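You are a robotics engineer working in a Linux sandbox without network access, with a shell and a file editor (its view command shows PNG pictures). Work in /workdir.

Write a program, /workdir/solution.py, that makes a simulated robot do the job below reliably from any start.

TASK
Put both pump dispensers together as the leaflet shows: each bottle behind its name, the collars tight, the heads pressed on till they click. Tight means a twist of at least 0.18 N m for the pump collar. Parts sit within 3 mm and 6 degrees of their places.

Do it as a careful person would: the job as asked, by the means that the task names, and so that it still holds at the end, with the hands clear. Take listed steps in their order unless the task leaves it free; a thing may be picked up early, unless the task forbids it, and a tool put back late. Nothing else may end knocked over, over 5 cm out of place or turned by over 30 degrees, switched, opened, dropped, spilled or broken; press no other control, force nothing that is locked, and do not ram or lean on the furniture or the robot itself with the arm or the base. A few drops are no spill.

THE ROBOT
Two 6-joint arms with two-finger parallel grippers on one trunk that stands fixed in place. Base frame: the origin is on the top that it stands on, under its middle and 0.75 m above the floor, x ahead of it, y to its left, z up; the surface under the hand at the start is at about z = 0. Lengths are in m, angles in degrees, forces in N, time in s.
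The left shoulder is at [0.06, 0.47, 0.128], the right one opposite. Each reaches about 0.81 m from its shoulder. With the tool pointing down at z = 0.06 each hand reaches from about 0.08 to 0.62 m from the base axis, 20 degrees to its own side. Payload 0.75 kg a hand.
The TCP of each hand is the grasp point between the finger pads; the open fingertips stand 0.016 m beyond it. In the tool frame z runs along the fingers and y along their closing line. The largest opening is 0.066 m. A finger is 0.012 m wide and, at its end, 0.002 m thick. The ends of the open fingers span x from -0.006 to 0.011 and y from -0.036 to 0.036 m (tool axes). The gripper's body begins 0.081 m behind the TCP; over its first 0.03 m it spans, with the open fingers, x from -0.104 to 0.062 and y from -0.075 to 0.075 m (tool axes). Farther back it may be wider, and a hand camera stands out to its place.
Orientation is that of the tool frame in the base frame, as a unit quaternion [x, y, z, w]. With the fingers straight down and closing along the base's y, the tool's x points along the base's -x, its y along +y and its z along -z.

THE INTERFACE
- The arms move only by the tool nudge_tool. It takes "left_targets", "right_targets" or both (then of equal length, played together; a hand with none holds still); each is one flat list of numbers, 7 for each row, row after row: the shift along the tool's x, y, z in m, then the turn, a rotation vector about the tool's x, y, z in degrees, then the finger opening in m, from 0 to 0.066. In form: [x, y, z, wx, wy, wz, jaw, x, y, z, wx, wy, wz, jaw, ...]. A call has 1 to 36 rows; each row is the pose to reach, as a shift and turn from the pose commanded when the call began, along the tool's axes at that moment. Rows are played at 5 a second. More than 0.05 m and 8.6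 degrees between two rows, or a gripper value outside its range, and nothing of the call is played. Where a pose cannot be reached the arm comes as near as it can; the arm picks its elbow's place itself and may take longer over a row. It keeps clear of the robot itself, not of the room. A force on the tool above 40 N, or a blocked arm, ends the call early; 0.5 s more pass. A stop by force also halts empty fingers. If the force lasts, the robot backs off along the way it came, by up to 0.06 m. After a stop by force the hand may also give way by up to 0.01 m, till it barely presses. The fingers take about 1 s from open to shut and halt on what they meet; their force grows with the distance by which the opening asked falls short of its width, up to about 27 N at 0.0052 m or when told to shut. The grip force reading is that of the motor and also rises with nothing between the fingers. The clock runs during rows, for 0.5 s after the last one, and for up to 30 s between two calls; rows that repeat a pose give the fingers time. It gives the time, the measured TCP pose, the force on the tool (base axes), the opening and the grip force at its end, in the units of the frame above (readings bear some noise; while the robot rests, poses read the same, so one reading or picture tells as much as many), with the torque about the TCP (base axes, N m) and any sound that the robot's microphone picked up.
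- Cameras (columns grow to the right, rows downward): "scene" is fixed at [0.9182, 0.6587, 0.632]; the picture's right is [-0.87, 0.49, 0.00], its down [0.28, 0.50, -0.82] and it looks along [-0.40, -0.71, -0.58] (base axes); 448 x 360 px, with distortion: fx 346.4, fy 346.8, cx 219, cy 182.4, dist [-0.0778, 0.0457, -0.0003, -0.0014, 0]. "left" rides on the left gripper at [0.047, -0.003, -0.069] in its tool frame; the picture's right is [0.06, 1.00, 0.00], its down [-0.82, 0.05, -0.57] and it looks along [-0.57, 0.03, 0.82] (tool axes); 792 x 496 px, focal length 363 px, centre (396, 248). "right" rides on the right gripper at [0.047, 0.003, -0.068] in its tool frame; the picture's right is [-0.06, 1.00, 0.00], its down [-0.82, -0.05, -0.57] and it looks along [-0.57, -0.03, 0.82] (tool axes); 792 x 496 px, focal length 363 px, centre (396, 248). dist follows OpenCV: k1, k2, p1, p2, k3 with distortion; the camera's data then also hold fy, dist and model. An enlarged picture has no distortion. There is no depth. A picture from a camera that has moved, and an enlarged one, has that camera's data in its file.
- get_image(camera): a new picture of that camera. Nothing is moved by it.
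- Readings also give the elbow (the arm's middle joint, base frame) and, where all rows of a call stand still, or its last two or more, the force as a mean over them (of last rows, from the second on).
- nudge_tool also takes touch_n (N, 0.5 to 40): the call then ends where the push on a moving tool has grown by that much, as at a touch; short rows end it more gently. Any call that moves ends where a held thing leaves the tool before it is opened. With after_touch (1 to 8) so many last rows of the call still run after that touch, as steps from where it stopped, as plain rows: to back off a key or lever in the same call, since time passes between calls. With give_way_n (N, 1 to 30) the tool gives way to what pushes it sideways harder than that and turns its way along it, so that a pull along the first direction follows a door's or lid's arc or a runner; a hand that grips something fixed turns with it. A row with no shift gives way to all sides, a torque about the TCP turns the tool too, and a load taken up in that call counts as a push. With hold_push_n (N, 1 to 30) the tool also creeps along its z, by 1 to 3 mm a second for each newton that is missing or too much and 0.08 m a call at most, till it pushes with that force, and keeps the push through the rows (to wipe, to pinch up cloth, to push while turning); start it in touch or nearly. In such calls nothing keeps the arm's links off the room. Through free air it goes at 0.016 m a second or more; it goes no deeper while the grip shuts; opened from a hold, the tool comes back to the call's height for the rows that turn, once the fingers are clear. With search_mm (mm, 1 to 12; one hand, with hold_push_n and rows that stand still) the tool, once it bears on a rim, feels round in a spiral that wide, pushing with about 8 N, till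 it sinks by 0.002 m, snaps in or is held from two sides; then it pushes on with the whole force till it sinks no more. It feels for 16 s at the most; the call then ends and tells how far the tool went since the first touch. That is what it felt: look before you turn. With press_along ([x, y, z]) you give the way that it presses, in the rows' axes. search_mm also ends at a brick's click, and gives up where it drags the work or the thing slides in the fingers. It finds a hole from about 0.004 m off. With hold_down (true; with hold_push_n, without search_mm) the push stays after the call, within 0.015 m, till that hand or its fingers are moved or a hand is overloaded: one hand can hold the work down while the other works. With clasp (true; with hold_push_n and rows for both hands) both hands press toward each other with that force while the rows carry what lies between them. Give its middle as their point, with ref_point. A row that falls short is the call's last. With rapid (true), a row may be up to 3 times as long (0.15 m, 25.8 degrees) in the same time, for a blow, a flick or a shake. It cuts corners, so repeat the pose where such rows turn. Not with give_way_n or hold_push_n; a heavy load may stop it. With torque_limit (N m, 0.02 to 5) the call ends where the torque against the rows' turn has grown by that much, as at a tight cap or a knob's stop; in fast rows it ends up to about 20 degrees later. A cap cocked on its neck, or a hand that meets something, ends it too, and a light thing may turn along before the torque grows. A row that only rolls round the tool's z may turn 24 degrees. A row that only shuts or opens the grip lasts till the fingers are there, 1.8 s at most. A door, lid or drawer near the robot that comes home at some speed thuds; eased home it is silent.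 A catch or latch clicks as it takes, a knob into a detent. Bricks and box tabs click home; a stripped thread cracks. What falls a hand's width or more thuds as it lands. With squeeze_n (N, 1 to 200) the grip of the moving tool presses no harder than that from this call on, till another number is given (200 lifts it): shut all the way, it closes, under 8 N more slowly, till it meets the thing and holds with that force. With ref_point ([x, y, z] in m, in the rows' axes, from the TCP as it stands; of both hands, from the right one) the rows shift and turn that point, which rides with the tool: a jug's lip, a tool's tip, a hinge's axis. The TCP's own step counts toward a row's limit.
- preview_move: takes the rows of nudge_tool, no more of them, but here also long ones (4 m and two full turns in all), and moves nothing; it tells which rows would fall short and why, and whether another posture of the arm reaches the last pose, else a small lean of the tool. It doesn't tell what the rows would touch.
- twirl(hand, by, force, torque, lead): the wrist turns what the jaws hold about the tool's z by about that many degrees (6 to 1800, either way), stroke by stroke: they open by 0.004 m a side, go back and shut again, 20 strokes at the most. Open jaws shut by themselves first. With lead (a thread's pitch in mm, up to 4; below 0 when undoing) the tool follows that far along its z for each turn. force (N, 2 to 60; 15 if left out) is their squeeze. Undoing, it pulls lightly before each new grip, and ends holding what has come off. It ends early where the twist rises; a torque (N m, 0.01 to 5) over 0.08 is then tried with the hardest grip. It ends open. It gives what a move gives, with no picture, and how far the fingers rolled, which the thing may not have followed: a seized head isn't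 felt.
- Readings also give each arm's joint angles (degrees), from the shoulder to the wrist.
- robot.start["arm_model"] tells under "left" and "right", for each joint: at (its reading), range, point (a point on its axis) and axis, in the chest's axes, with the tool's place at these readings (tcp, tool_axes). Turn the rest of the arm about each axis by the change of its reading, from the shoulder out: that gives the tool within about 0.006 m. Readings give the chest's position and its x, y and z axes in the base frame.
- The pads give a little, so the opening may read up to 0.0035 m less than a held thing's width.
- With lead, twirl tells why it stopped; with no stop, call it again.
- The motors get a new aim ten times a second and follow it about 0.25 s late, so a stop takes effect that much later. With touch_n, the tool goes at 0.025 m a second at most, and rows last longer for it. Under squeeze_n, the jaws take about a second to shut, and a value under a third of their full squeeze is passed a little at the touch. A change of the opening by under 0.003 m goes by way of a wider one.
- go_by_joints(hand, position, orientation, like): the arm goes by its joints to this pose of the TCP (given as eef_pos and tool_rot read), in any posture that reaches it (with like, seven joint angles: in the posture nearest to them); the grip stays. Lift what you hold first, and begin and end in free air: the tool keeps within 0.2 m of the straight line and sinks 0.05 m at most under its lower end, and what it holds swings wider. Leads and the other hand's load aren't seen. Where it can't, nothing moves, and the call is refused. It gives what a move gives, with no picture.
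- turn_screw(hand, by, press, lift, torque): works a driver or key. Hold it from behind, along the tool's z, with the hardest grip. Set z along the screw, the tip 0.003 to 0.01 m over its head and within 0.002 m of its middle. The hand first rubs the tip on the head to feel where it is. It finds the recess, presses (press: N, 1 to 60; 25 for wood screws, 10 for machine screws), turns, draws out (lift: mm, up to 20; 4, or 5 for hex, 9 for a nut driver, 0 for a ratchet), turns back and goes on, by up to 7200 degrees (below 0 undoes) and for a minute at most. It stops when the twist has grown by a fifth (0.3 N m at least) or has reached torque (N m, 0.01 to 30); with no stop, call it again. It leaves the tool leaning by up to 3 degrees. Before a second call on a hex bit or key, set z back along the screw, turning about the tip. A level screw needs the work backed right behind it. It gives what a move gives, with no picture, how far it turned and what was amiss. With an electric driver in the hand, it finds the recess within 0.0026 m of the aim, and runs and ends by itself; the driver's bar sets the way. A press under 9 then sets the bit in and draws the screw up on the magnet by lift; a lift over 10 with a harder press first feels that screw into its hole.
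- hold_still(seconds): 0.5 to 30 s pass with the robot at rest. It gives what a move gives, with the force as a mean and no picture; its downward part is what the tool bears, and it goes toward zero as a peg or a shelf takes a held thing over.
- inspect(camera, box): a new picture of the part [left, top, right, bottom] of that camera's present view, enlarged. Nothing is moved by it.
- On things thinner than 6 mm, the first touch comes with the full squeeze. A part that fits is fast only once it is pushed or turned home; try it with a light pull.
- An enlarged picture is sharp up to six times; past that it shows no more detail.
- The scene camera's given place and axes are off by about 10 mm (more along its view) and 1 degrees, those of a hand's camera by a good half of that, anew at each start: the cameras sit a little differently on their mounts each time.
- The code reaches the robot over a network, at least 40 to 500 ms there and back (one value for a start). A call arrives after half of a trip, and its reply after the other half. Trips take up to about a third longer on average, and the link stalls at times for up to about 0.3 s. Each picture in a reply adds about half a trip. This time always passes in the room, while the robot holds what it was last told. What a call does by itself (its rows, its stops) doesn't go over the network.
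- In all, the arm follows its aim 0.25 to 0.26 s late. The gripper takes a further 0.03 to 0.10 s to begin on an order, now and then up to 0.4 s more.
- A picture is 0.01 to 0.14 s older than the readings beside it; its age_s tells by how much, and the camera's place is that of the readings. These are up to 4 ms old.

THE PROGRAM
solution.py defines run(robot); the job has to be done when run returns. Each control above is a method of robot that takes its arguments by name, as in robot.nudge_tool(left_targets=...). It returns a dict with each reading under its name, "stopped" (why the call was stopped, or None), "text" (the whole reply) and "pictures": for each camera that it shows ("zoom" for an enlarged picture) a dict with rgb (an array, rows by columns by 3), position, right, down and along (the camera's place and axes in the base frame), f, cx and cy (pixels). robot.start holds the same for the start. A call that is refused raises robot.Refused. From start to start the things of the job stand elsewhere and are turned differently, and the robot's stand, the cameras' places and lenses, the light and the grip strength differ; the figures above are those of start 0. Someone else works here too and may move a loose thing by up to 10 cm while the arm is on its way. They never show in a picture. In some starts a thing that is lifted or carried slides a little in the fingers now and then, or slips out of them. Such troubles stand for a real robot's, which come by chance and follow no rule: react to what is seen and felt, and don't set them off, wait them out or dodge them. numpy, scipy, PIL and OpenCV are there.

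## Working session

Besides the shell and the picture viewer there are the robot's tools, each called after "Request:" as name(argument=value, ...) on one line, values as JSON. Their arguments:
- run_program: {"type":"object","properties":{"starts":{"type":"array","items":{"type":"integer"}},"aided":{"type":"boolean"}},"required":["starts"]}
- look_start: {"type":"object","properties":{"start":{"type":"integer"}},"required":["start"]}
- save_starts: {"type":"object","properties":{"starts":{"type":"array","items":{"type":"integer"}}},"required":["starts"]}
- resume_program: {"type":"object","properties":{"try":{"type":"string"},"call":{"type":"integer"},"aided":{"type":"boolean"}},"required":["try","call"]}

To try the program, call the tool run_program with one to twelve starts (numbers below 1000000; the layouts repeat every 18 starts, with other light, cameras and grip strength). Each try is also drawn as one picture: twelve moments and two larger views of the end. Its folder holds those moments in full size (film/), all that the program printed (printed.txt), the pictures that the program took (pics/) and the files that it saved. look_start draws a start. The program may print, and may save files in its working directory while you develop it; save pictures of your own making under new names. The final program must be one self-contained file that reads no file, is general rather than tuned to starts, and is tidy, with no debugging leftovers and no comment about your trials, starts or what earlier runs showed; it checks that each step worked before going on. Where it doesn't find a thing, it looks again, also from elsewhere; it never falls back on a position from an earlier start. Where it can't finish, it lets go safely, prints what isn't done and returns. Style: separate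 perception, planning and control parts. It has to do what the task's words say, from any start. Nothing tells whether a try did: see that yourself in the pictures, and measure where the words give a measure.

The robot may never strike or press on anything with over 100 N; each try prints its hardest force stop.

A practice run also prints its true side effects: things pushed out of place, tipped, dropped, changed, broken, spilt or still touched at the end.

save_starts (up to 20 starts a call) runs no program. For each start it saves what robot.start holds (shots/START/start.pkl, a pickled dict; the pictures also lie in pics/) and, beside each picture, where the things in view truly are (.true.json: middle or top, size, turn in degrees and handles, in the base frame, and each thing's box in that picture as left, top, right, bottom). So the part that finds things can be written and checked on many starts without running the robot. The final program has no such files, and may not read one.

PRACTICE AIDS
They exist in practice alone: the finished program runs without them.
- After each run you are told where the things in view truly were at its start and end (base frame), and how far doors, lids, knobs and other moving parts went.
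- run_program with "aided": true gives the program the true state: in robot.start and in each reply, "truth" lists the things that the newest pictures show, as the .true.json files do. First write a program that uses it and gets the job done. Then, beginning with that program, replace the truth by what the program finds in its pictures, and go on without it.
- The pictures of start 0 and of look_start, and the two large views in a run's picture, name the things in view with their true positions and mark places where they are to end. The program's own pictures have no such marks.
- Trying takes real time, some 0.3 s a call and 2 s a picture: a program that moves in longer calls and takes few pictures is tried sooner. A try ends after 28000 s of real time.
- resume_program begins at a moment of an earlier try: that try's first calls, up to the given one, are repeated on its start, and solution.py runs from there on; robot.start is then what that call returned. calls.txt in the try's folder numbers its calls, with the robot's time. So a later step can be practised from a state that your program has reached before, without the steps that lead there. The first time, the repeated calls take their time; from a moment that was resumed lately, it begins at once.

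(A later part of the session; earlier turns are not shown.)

```bash
cd /workdir && ls dev dev/src runs && wc -l dev/src/*.py solution.py
```

```text
dev:
armerr.py
ba.py
ba_holder.pkl
ba_tray.pkl
base.py
coil.py
dims.json
e1.py
e2.py
e3.py
ed.py
fingers.py
geo.py
kin.py
lagdata.py
lib.py
mk.sh
mock.py
mounts.pkl
plot.py
replay.py
src
stats.py
t.py
top.py
tslide.py
util.py
v.py
wrap.py
x1.py
x2.py
x3.py
x4.py
x5.py
x6.py
x7.py
x8.py
y_base.py
z_spy.py

dev/src:
a_geometry.py
b_solids.py
c_things.py
d_vision.py
e_kinematics.py
f_perception.py
g_planning.py
h_arm.py
i_skills.py
j_job.py

runs:
002_start10
003_start10
004_start1
004_start10
004_start14
004_start5
005_start10
006_start11
007_start0
007_start2
007_start3
008_start0
009_start0
010_start0
010_start1
011_start16
011_start3
011_start5
012_start16
012_start3
013_start0
013_start9
014_start0
014_start9
015_start14
015_start2
015_start3
015_start5
016_start0
016_start1
016_start14
016_start2
016_start7
016_start9
   125 dev/src/a_geometry.py
   211 dev/src/b_solids.py
   176 dev/src/c_things.py
   186 dev/src/d_vision.py
    71 dev/src/e_kinematics.py
   278 dev/src/f_perception.py
   169 dev/src/g_planning.py
   150 dev/src/h_arm.py
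   287 dev/src/i_skills.py
   115 dev/src/j_job.py
  1867 solution.py
  3635 total
```

```bash
cd /workdir/dev && cat src/a_*.py src/c_*.py
```

```text
import itertools
from dataclasses import dataclass

import cv2
import numpy as np
from scipy.optimize import least_squares
from scipy.spatial import ConvexHull
from scipy.spatial.transform import Rotation


class Trouble(Exception):
    """A step did not work out."""


class Stopped(Trouble):
    """The robot ended a move early."""


class HolderMoved(Trouble):
    """The holder is not where it was."""


# --------------------------------------------------------------------------
# Geometry
# --------------------------------------------------------------------------

UP = np.array([0.0, 0.0, 1.0])


def unit(v):
    v = np.asarray(v, float)
    return v / np.maximum(np.linalg.norm(v, axis=-1, keepdims=True), 1e-12)


def wrap(angle, period=360.0):
    return (angle + period / 2) % period - period / 2


def turn(rotvec):
    return cv2.Rodrigues(np.radians(np.asarray(rotvec, float)))[0]


def rotvec_of(matrix):
    return Rotation.from_matrix(matrix).as_rotvec(degrees=True)


def about_y(angle):
    return turn([0, angle, 0])


def about_z(angle):
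    return turn([0, 0, angle])


def bearing(v):
    return float(np.degrees(np.arctan2(v[1], v[0])))


def level_length(v):
    return np.hypot(v[..., 0], v[..., 1])


def swing(a, b):
    """The shortest rotation that takes direction a to direction b."""
    axis = np.cross(unit(a), unit(b))
    return turn(unit(axis) * np.degrees(np.arctan2(np.linalg.norm(axis), unit(a) @ unit(b))))


def grid(*spans):
    """All combinations of symmetric ranges, each given as (half width, step)."""
    axes = [np.arange(-round(half / step), round(half / step) + 1) * step for half, step in spans]
    return np.stack(np.meshgrid(*axes, indexing="ij"), -1).reshape(-1, len(spans)).astype(float)


class Pose:
    """A rigid transform; `@` applies it to another pose or to points."""

    def __init__(self, p=(0, 0, 0), R=None):
        self.p = np.array(p, float)
        self.R = np.eye(3) if R is None else np.array(R, float)

    def __matmul__(self, other):
        if isinstance(other, Pose):
            return Pose(self.R @ other.p + self.p, self.R @ other.R)
        return np.asarray(other, float) @ self.R.T + self.p

    def inverse(self):
        return Pose(-self.R.T @ self.p, self.R.T)

    def shifted(self, shift):
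        return Pose(self.p + shift, self.R)

    def raised(self, height):
        return self.shifted(UP * height)

    def turned(self, angle):
        return Pose(self.p, about_z(angle) @ self.R)

    def swung(self, rotvec, pivot):
        """Turned by a rotation vector about a point."""
        return Pose(pivot, turn(rotvec)) @ self.shifted(-pivot)

    def stepped(self, step):
        """Shifted by step[:3] and turned about its own origin by the rotation vector step[3:]."""
        return Pose(self.p + step[:3], turn(step[3:]) @ self.R)

    def step_from(self, other):
        return np.concatenate([self.p - other.p, rotvec_of(self.R @ other.R.T)])

    def upright(self):
        return Pose(self.p, swing(self.R[:, 2], UP) @ self.R)

    def standing(self, height):
        """Upright, with its origin at that height."""
        return Pose((*self.p[:2], height), about_z(self.yaw))

    @property
    def yaw(self):
        return bearing(self.upright().R[:, 0])

    @property
    def lean(self):
        return float(np.degrees(np.arccos(np.clip(self.R[2, 2], -1, 1))))


# --------------------------------------------------------------------------
# The things of the kit. Each has its origin in the middle of its foot.
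# --------------------------------------------------------------------------

SIDES = {"right": -1, "left": 1}
SIGNS = list(itertools.product((-1, 1), repeat=2))
TRAY_TOP, TRAY_LOW, TRAY_HIGH = 8.0, (-52.2, -51.9), (262.3, 152.1)
POCKET_Y, POCKET_IN, POCKET_LIP, POCKET_OUT, POCKET_FLOOR, POCKET_TOP = 45.8, 25.5, 27.6, 32.7, 12.0, 38.0


def rectangle(x0, x1, y0, y1, z, out=1.0, up=1.0, trim=0.0):
    """The four level edges of a rectangle, as Lines and Rods take them."""
    y0, y1 = sorted((y0, y1))
    return ([((x0 + trim, y, z), (x1 - trim, y, z), (0, way * out, up)) for y, way in ((y0, -1), (y1, 1))]
            + [((x, y0 + trim, z), (x, y1 - trim, z), (way * out, 0, up)) for x, way in ((x0, -1), (x1, 1))])


def column(radius, low, high, at=(0, 0, 0)):
    """Points on the side of an upright cylinder."""
    angles = np.linspace(0, 2 * np.pi, max(6, int(radius)), endpoint=False)
    return np.array([(radius * np.cos(a), radius * np.sin(a), z)
                     for a in angles for z in np.linspace(low, high, 2 + int((high - low) / 12))]) + at


@dataclass(eq=False)
class Kind:
    name: str
    shape: Shape
    bulk: np.ndarray    # points on its surface, to keep the hand clear of it
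    home: tuple         # where its foot is on the tray: ahead of the bottle, inward, up
    width: float        # across the place where it is gripped
    grip: float         # height of that place
    seat: float         # height of its foot over the bottle's foot when it is in place
    entry: float        # height over its seat at which it enters its narrow fit
    release: float      # height over its seat down to which the hand brings it
    period: float = 0   # the turn after which it fits again; 0 if it is round

    @property
    def height(self):
        return self.bulk[:, 2].max()


BOTTLE_LABEL = Shape([Lines([((25.25, -18, z), (25.25, 18, z), (1, 0, 0)) for z in (43.5, 65.5)]
                            + [((25.25, y, 43.5), (25.25, y, 65.5), (1, 0, 0)) for y in (-18, 18)])], 1.7)
BOTTLE = Kind(
    "bottle",
    Shape([Lathe([(14.35, 88), (16.5, 88), (16.5, 104, 0.7), (14.35, 104, 0.7)]),
           Rods([((17.9 * a, 17.9 * b, 4), (17.9 * a, 17.9 * b, 72), (a, b, 0)) for a, b in SIGNS], 6.8),
           Block((-25, -18, 0), (25, 18, 76)), Block((-18, -25, 0), (18, 25, 76)), Block((-22, -22, 0), (22, 22, 78))]
          + [Placed(BOTTLE_LABEL, Pose(R=about_z(angle))) for angle in (0, 90, 180, 270)], 1.7),
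    np.vstack([column(30, 0, 80), column(16.5, 88, 104)]),
    home=(0, 0, 0), width=33, grip=97, seat=0, entry=26, release=0.5, period=90)
SEAL = Kind(
    "seal",
    Shape([Lathe([(10.85, 0), (11.5, 0), (12.65, 0.45, 0), (12.65, 5.65), (16.1, 5.65, 0.8), (16.1, 10, 0.8),
                  (11.8, 10, 0), (10.85, 8.9, 0)])], 1.5),
    column(16.1, 0, 10), home=(-10, 100, 0), width=32, grip=9.3, seat=98.3, entry=6, release=0.5)
BARREL = Kind(
    "barrel",
    Shape([Lathe([(7.95, 60), (10.5, 60), (10.5, 97.9), (16.1, 97.9, 0.7), (16.1, 107, 0.7), (9.9, 107, 0),
                  (7.95, 104.9, 0)])], 1.5),
    np.vstack([column(4, 0, 50), column(10.5, 50, 90), column(16.1, 98, 107)]),
    home=(85, 0, 0), width=32, grip=104, seat=10.4, entry=52, release=0.5)
BALL = Kind(
    "ball", Shape([Sphere(5.9, (0, 0, 5.9))], 0.8),
    column(5.9, 0, 11.8), home=(60, 100, 13), width=12, grip=5.6, seat=67, entry=50.5, release=51.5)
SPRING = Kind(
    "spring", Shape([Coil(6.62, 0.78, [(0.25, 0.82), (0.547, 0.82), (5.95, 24.26), (6.25, 24.26)])], 1.2),
    column(7.4, 0, 25), home=(135, 100, 0), width=15, grip=19, seat=79.5, entry=38, release=26.5)
PISTON = Kind(
    "piston",
    Shape([Lathe([(0, 0), (7.66, 0, 0), (7.66, 10.36, 0), (5.35, 10.36), (5.35, 35.4, 0), (3.93, 35.4),
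                  (3.93, 42.36, 0), (2.5, 44, 0), (0, 44)])], 1.0),
    np.vstack([column(7.7, 0, 10), column(5.4, 20, 44)]),
    home=(155, 0, 0), width=10.7, grip=29, seat=105, entry=12.5, release=1)
COLLAR = Kind(
    "collar", Shape([Lathe([(5.5, 0), (20.4, 0, 0.6), (20.4, 28, 0.6), (5.5, 28, 0.6)])], 1.5),
    column(20.4, 0, 28), home=(216.8, 100, 0), width=41, grip=19, seat=93, entry=32, release=9)
HEAD = Kind(
    "head",
    Shape([Lathe([(0, 0), (12.17, 0, 0.4), (12.17, 19.8, 0), (10.42, 22, 0), (0, 22)]),
           Rods([((12, 3.23 * a, 16 + 1.9 * b), (42.9, 3.23 * a, 16 + 1.9 * b), (0, a, b)) for a, b in SIGNS]
                + [((42.9, -3, 16 + 1.9 * b), (42.9, 3, 16 + 1.9 * b), (1, 0, b)) for b in (-1, 1)], 1),
           Block((0, -3.8, 13.5), (43.5, 3.8, 18.5))], 1.2),
    np.vstack([column(12.2, 0, 22)] + [column(4.2, 13, 19, (x, 0, 0)) for x in (20, 30, 40)]),
    home=(213, 0, 0), width=24.4, grip=14, seat=140, entry=9, release=5, period=360)
KINDS = (BOTTLE, SEAL, BARREL, BALL, SPRING, PISTON, COLLAR, HEAD)
HIDDEN = (BALL, SPRING)
GUIDES = {SEAL: BOTTLE, BARREL: SEAL, BALL: BARREL, SPRING: BARREL, PISTON: BARREL, COLLAR: BARREL, HEAD: PISTON}
STANDS = {BARREL: (11.05, 15.2, 74), BALL: (2, 5.55, 13.9), PISTON: (8.55, 12.3, 8.2)}


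def home_on_tray(kind, inward):
    return Pose(np.multiply(kind.home, (1, inward, 1)))


def tray_shape(inward):
    """The bare tray, whose origin is on its top, under the bottle."""
    solids = [Rods(rectangle(TRAY_LOW[0], TRAY_HIGH[0], TRAY_LOW[1] * inward, TRAY_HIGH[1] * inward, -2.85), 2.85)]
    for kind, (bore, radius, height) in STANDS.items():
        solids.append(Lathe([(bore, 0), (radius, 0), (radius, height, 0.4), (bore, height, 0.4)],
                            home_on_tray(kind, inward).p * (1, 1, 0)))
    return Shape(solids, 3.0)


def stand_bulk(kind, inward):
    _, radius, height = STANDS[kind]
    return column(radius, 0, height, home_on_tray(kind, inward).p * (1, 1, 0))


def holder_shape():
    """The holder, with its pockets along y and its labels toward x."""
    inner, lip, out = POCKET_IN, POCKET_LIP, POCKET_OUT
    solids = [Rods(rectangle(-37.4, 37.4, -84.9, 84.9, 7.9), 5.1), Block((-41, -88.5, 0), (41, 88.5, 7))]
    for y in (-POCKET_Y, POCKET_Y):
        solids.append(Lines(rectangle(-out, out, y - out, y + out, POCKET_TOP)
                            + rectangle(-inner, inner, y - inner, y + inner, POCKET_TOP - 2, -1, 0.3, 1)
                            + rectangle(-lip, lip, y - lip, y + lip, POCKET_TOP, -0.3, 1, 3)
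                            + [((a * out, y + b * out, 13), (a * out, y + b * out, 36), (a, b, 0)) for a, b in SIGNS]))
        for way in (-1, 1):
            solids += [Block((way * (inner + 1), y - out, 0), (way * out, y + out, POCKET_TOP - 1)),
                       Block((-out, y + way * (inner + 1), 0), (out, y + way * out, POCKET_TOP - 1))]
    return Shape(solids, 4.0)


HOLDER = holder_shape()
HOLDER_BULK = np.vstack([grid((32, 8), (32, 8), (0, 1)) + (0, y, POCKET_TOP) for y in (-POCKET_Y, POCKET_Y)]
                        + [grid((40, 20), (90, 15), (0, 1)) + UP * POCKET_FLOOR])
NAME_PLATE = grid((0, 1), (22, 2), (5, 1)) + (POCKET_OUT, 0, 24.5)


class Assembly:
    """The holder with what each hand has put into it so far, in the holder's frame."""

    def __init__(self):
        self.pockets = {side: Pose((0, way * POCKET_Y, POCKET_FLOOR)) for side, way in SIDES.items()}
        self.fitted = {side: [] for side in SIDES}

    def assign(self, facing, crossed):
        """Notes which way the names face, and whether the right hand's name is the second of them."""
        for side, way in SIDES.items():
            self.pockets[side] = Pose(R=about_z(facing)) @ Pose((0, (-way if crossed else way) * POCKET_Y, POCKET_FLOOR))

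    def seat(self, side, kind):
        return self.pockets[side].raised(kind.seat)

    def top(self, side):
        """How high a dispenser has grown, over its pocket's floor."""
        return max([POCKET_TOP - POCKET_FLOOR] + [kind.seat + kind.height for kind in self.fitted[side]])

    def parts(self):
        return [(side, kind) for side, kinds in self.fitted.items() for kind in kinds if kind not in HIDDEN]

    def shape(self, without=None):
        return Shape([HOLDER] + [Placed(kind.shape, self.seat(side, kind))
                                 for side, kind in self.parts() if (side, kind) != without], 3.0)

    def bulk(self):
        return np.vstack([HOLDER_BULK] + [self.seat(side, kind) @ kind.bulk for side, kind in self.parts()])


def finger_edges(gap):
    """The sharp edges of both fingers, in the tool's frame."""
    y = gap / 2 - 0.1
    lines = np.array([((8.51, y + 2.91, 13.87), (15.71, y + 18.75, -22.13), (1, 1, 0)),
                      ((8.11, y, 15.87), (-1.73, y, 15.98), (0, -1, 1)),
                      ((-1.73, y, 15.98), (-23.87, y + 6.24, -44.02), (-1, -1, 0))])
    return Shape([Lines(np.vstack([lines, lines * (1, -1, 1)]))], 1.5)


def finger_corners(gap, way):
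    corners = np.array([(8.2, 2, 16), (8.2, 0, 16), (-1.7, 0, 16), (-1.7, 2, 16), (19.2, 26.2, -39), (19.2, 6, -39),
                        (-32.8, 8.8, -69), (-32.8, 40, -69), (10, 47, -60)])
    return (corners + (0, gap / 2, 0)) * (1, way, 1)
```

```bash
cd /workdir/dev && cat src/f_*.py
```

```text
# --------------------------------------------------------------------------
# Perception: the hand cameras, and finding things with them
# --------------------------------------------------------------------------

ARM_ERRORS = np.array([1.5, 1.2, 1.5, 3, 3, 2.5, 1, 1, 1, 0.4, 0.4, 0.4, 2])


def eye_of(picture):
    axes = np.array([picture["right"], picture["down"], picture["along"]], float).T
    return Pose(1000 * np.asarray(picture["position"]), Rotation.from_matrix(axes).as_matrix())


def likely_poses(view, shape, poses, shifts, step, keep):
    """The most promising of all these poses at all these shifts."""
    scores = np.array([scan(view, shape, pose, shifts, 1.1 * step) for pose in poses])
    return [poses[scores[:, i].argmax()].shifted(shifts[i]) for i in best_apart(shifts, scores.max(0), keep, 2.1 * step)]


def locate(view, shape, guess, span, sigmas, turns=(0,), step=None, keep=3):
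    """The best match within `span` mm of a guess, at any of some turns about the vertical."""
    step = step or max(1.0, span / 14)
    shifts = grid((span, step), (span, step), (min(sigmas[2], 3 * step), 3 * step))
    reaches = np.geomspace(np.clip(1.2 * step * view.scale_at(guess.p), 3, 9), 1.5, 6)
    starts = likely_poses(view, shape, [guess.turned(angle) for angle in turns], shifts, step, keep)
    return best_of([refine([(view, shape)], start, stiffness(sigmas), start.raised(guess.p[2] - start.p[2]), reaches)
                    for start in starts])


def tint(view, points):
    """The shares of red, green and blue where these points show."""
    colour = sample(view.smooth, view.project(points)[None])[0].mean(0) + 1
    return colour / colour.sum()


def scene_view(robot, point, span):
    """An enlarged picture of the surroundings of a point, by the scene camera."""
    whole = View(robot.start["pictures"]["scene"], eye_of(robot.start["pictures"]["scene"]))
    middle, half = whole.project(point), span * whole.scale_at(point)
    box = np.clip([middle - half, middle + half], 0, whole.size - 1)
    picture = robot.inspect(camera="scene", box=np.int32(box).ravel().tolist())["pictures"]["zoom"]
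    return View(picture, eye_of(picture))


def name_contrast(view, holder):
    """The holder's turn that faces the camera, and the tint on its first pocket there less that on its second."""
    facing = 0 if (holder.inverse() @ view.eye.p)[0] > 0 else 180
    match = locate(view, HOLDER, holder, 48, (20, 20, 12, 2, 2, 3), (-3, 0, 3), step=2)
    first, second = (tint(view, match.pose.turned(facing) @ (NAME_PLATE + (0, y, 0))) for y in (-POCKET_Y, POCKET_Y))
    return facing, (first - second) * (match.score > 0.45)


class HandCamera:
    """A hand's camera. It learns where it sits on the hand, and how far the arm's readings are off."""

    def __init__(self, robot, arm):
        self.robot, self.arm = robot, arm
        self.mount = self.told_mount = arm.pose.inverse() @ eye_of(robot.start["pictures"][arm.side])
        self.sightings = []

    def picture(self):
        picture = self.robot.get_image(camera=self.arm.side)["pictures"][self.arm.side]
        self.arm.joints = self.arm.nominal.joints(eye_of(picture) @ self.told_mount.inverse())
        return picture

    def view(self):
        view = View(self.picture(), self.arm.pose @ self.mount)
        for way in (-1, 1):
            view.mask(self.arm.pose @ np.delete(finger_corners(self.arm.gap, way), 5, 0), 3)
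        return view

    def find_mount(self, shots):
        """Fits the camera's place to the fingers' edges, given (picture, gap) pairs; tells how well they match."""
        sights = [(View(picture, self.told_mount), finger_edges(gap)) for picture, gap in shots]
        shifts = grid((11, 1), (11, 1), (24, 2)) @ self.told_mount.R.T
        scores = sum(scan(view, shape, Pose(), shifts, 1.0, most=70) for view, shape in sights)
        prior = stiffness([4, 4, 9, 0.5, 0.5, 0.5], self.told_mount.R)
        match = max((refine(sights, Pose(shifts[i]), prior, Pose(), reaches=(9, 6, 4, 3, 2, 2))
                     for i in best_apart(shifts, scores, 4, 2.5)), key=lambda match: match.score)
        self.mount = match.pose.inverse() @ self.told_mount
        return match.score

    def add_sighting(self, name, height, match):
        """Fits the arm's errors so that things seen from several places lie still and level; tells this one's pose."""
        spread = np.linalg.inv(match.info / 4 + 1e-4 * np.eye(6)) + np.diag(np.repeat([0.3, 0.07], 3) ** 2)
        self.sightings.append((name, height, self.arm.joints, self.arm.pose.inverse() @ match.pose,
                               np.linalg.cholesky(np.linalg.inv(spread)).T))
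        level, places = {}, [self.arm.nominal.pose(sighting[2]).p for sighting in self.sightings]
        for key, z, joints, seen, _ in self.sightings:
            level[key] = (self.arm.model.pose(joints) @ seen).standing(z)

        def unpack(x):
            steps = x[len(ARM_ERRORS):].reshape(-1, 3)
            return (Kinematics(self.arm.side, x[:len(ARM_ERRORS)]),
                    {key: pose.stepped((dx, dy, 0, 0, 0, angle)) for (key, pose), (dx, dy, angle) in zip(level.items(), steps)})

        def misfit(x):
            model, poses = unpack(x)
            rows = [x[:len(ARM_ERRORS)] / ARM_ERRORS]
            for (key, _, joints, seen, trust), told in zip(self.sightings, places):
                tool = model.pose(joints)
                rows += [trust @ (tool @ seen).step_from(poses[key]), (tool.p - told) / 6]
            return np.concatenate(rows)

        first = np.concatenate([self.arm.model.errors, np.zeros(3 * len(level))])
        fit = least_squares(lambda change: misfit(first + change), 0 * first, loss="soft_l1", f_scale=2, ftol=1e-3)
        self.arm.model, poses = unpack(first + fit.x)
        return poses


class Bench:
    """What one hand has seen of the things, in its own arm's reckoning."""

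    def __init__(self, camera, assembly):
        self.camera, self.arm, self.assembly = camera, camera.arm, assembly
        self.side, self.inward = self.arm.side, -SIDES[self.arm.side]
        self.tray = self.holder = self.names = None
        self.bottle_tints = []
        self.loose = {}             # the poses of the parts that wait for their turn
        self.load = None            # the kind of part that is in the fingers
        self.held = None            # its pose in the tool's frame
        self.offset = np.zeros(3)   # how far the next seat lies beside the pocket's axis

    def seat(self, kind):
        return (self.holder @ self.assembly.seat(self.side, kind)).upright().shifted(self.offset)

    def bulks(self, without=None):
        """Points on each of the things that stand about."""
        return ([self.tray @ stand_bulk(kind, self.inward) for kind in STANDS if kind is not without]
                + [pose @ kind.bulk for kind, pose in self.loose.items() if kind is not without]
                + ([self.holder @ self.assembly.bulk()] if self.holder and without is not HOLDER else []))

    def bulk(self, without=None):
        return np.vstack(self.bulks(without))

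    def floor_at(self, point):
        place = (self.tray.inverse() @ point)[:2] * (1, self.inward)
        return TRAY_TOP if np.all((place > TRAY_LOW) & (place < TRAY_HIGH)) else 0.0

    def see_tray(self, guess, span, turns):
        """Looks for the laden tray, and learns the arm's errors by it."""
        homes = {kind: home_on_tray(kind, self.inward) for kind in KINDS}
        laden = Shape([tray_shape(self.inward)]
                      + [Placed(kind.shape, home) for kind, home in homes.items() if kind is not SPRING], 3.5)
        view = self.camera.view()
        match = locate(view, laden, guess, span, (15, 15, 10, 3, 3, 4), turns, step=min(span / 9, 4))
        if match.score > 0.4:
            body = match.pose @ column(14, 30, 60)
            if view.shows(body).all():
                self.bottle_tints.append(tint(view, body))
            self.tray = self.camera.add_sighting("tray", TRAY_TOP, match)["tray"]
            self.loose = {kind: self.tray @ home for kind, home in homes.items()}
        return match.score > 0.4

    def search_holder(self):
        """The likeliest pose of the holder anywhere between the trays, or None."""
        view, shape = self.camera.view(), self.assembly.shape()
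        yaw = self.holder.yaw if self.holder else 0
        turns, least = (range(-42, 43, 6), 0.4) if self.assembly.parts() else (range(-90, 90, 6), 0.5)
        match = best_of([locate(view, shape, Pose((x, y, 0), about_z(yaw)), 60, (20, 20, 2, 1, 1, 6), turns, step=3, keep=1)
                         for x in (410, 530, 650) for y in (-120, 0, 120)])
        pose = Pose(match.pose.p * (1, 1, 0), about_z(yaw + wrap(match.pose.yaw - yaw, 180)))
        return pose if match.score > least else None

    def see_holder(self, view, span):
        """Follows the holder within `span` mm; tells the match, or None if too little of it shows."""
        shape, guess = self.assembly.shape(), self.holder.standing(0)
        if len(view.outline(shape, guess)[0]) < 100:
            return None
        match = locate(view, shape, guess, span, (span / 2, span / 2, 1.5, 0.5, 0.5, 2),
                       grid((span / 3, 3))[:, 0], keep=3 if span > 5 else 1)
        if match.score < (0.28 if self.assembly.parts() else 0.5):
            raise HolderMoved("the holder has moved")
        self.holder = match.pose
        return match

    def level_by_holder(self):
        """Learns the arm's errors where the work is done, and looks for names on the holder's near side."""
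        view = self.camera.view()
        match = self.see_holder(view, 24)
        self.names = name_contrast(view, self.holder)
        if match:
            poses = self.camera.add_sighting(len(self.camera.sightings), 0, match)
            self.holder = list(poses.values())[-1]

    def see_part(self, kind, span, angle):
        """Follows a loose part within `span` mm and an angle; tells whether it is there."""
        view = self.camera.view()
        view.covers = [Placed(tray_shape(self.inward), self.tray), Placed(self.assembly.shape(), self.holder)]
        view.covers += [Placed(other.shape, pose) for other, pose in self.loose.items() if other is not kind]
        turns = range(0, 360, 20) if kind is SPRING else grid((angle, 4))[:, 0] if kind.period else (0,)
        match = locate(view, kind.shape, self.loose[kind], span, (6, 6, 1.2, 1, 1, 8 if len(turns) > 1 else 2), turns)
        there = match.score > 0.27 and np.linalg.norm(match.pose.p - self.loose[kind].p) < 1.3 * span + 2
        if there:
            self.loose[kind] = match.pose
        return there

    def search_part(self, kind):
        """Looks for a part far around the place where it was last known; tells whether it found it."""
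        view = self.camera.view()
        for points in self.bulks(kind):
            view.mask(points, 1)
        turns = range(0, 360, 60) if kind is SPRING else range(0, kind.period or 1, 8)
        guess = self.loose[kind].standing(TRAY_TOP + kind.home[2])
        match = locate(view, kind.shape, guess, 140, (9, 9, 5, 1, 1, 8), turns, step=max(1.5, kind.width / 12), keep=8)
        if match.score > 0.35:
            pose, middle = match.pose.upright(), UP * kind.height / 2
            at_home = level_length(pose.p - (self.tray @ home_on_tray(kind, self.inward)).p) < 8
            floor = self.floor_at(pose.p) + kind.home[2] * at_home
            self.loose[kind] = Pose(view.on_plane(view.project(pose @ middle), floor + middle[2]) - middle, pose.R)
        return match.score > 0.35

    def note_grip(self, kind):
        """The part is now in the middle between the fingers."""
        held = self.arm.pose.inverse() @ self.loose.pop(kind)
        self.load, self.held = kind, held.shifted((0, -(held @ (UP * kind.grip))[1], 0))

    def note_release(self):
        self.loose[self.load] = self.arm.pose @ self.held
        self.load = self.held = None

    def holds(self):
        return self.load is not None and abs(self.arm.gap + 1 - self.load.width) < 4

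    def see_held(self):
        """Finds how the part now sits in the fingers; gives the view, with the part as a cover."""
        kind, view, tool = self.load, self.camera.view(), self.arm.pose
        if not self.holds():
            raise Trouble(f"the {kind.name} is not in the fingers")
        guess, pinch = tool @ self.held, tool @ PINCH

        def drawn(start):
            prior = stiffness((1.2, 0.4, 1.2, 1, 3, 3), tool.R, pinch - start.p)
            return refine([(view, kind.shape)], start, prior, reaches=(7, 5, 3.5, 2.5, 2, 1.5))

        tipped = [guess.swung(angle * tool.R[:, 1], pinch) for angle in range(-24, 25, 6)]
        slid = best_of([drawn(start) for start in
                        likely_poses(view, kind.shape, tipped, grid((9, 1), (0, 1), (9, 1)) @ tool.R.T, 1, 2)])
        match = drawn(guess)
        match = slid if slid.score > 1.25 * match.score else match
        self.held, view.covers = tool.inverse() @ match.pose, [Placed(kind.shape, match.pose)]
        return view

    def see_seat(self, span):
        """Finds the held part, the holder, and the top of the part that the held one goes into or over."""
        view, guide = self.see_held(), GUIDES.get(self.load)
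        self.see_holder(view, span)
        if guide:
            match = self.match_fitted(view, guide, (2, 2, 0.5, 1, 1, 1))
            if match.count > 40 and match.score > 0.25:
                top = UP * guide.height
                self.offset = (match.pose @ top - self.holder @ self.assembly.seat(self.side, guide) @ top) * (1, 1, 0)

    def match_fitted(self, view, kind, sigmas):
        """Matches a part near its seat, as far as the rest of the assembly lets it show."""
        view.covers.append(Placed(self.assembly.shape(without=(self.side, kind)), self.holder))
        seat = self.holder @ self.assembly.seat(self.side, kind)
        foot = self.holder @ self.assembly.seat(self.side, PISTON).p
        leans = grid((9, 3), (9, 3), (0, 1)) if kind in (PISTON, HEAD) else np.zeros((1, 3))
        starts = likely_poses(view, kind.shape, [seat.swung(lean, foot) for lean in leans],
                              grid((sigmas[0], 1), (sigmas[1], 1), (sigmas[2], 1.5)), 1, 3)
        return best_of([refine([(view, kind.shape)], start, stiffness(sigmas, pivot=UP * kind.height),
                               reaches=(6, 4, 3, 2, 1.5)) for start in [seat.shifted(self.offset)] + starts])

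    def see_fitted(self, kind):
        """The pose of a part that has been let go on its seat, or None if it does not show there."""
        view = self.camera.view()
        match = self.match_fitted(view, kind, (3, 3, 9, 2, 2, 2))
        if match.score < 0.35:
            view.covers = []
            self.see_holder(view, 20)
            match = self.match_fitted(view, kind, (3, 3, 9, 2, 2, 2))
        return match.pose if match.score > 0.3 else None

    def rise(self, kind, pose):
        """How far a part stands over its seat."""
        return (self.holder.inverse() @ pose.p)[2] - POCKET_FLOOR - kind.seat
```

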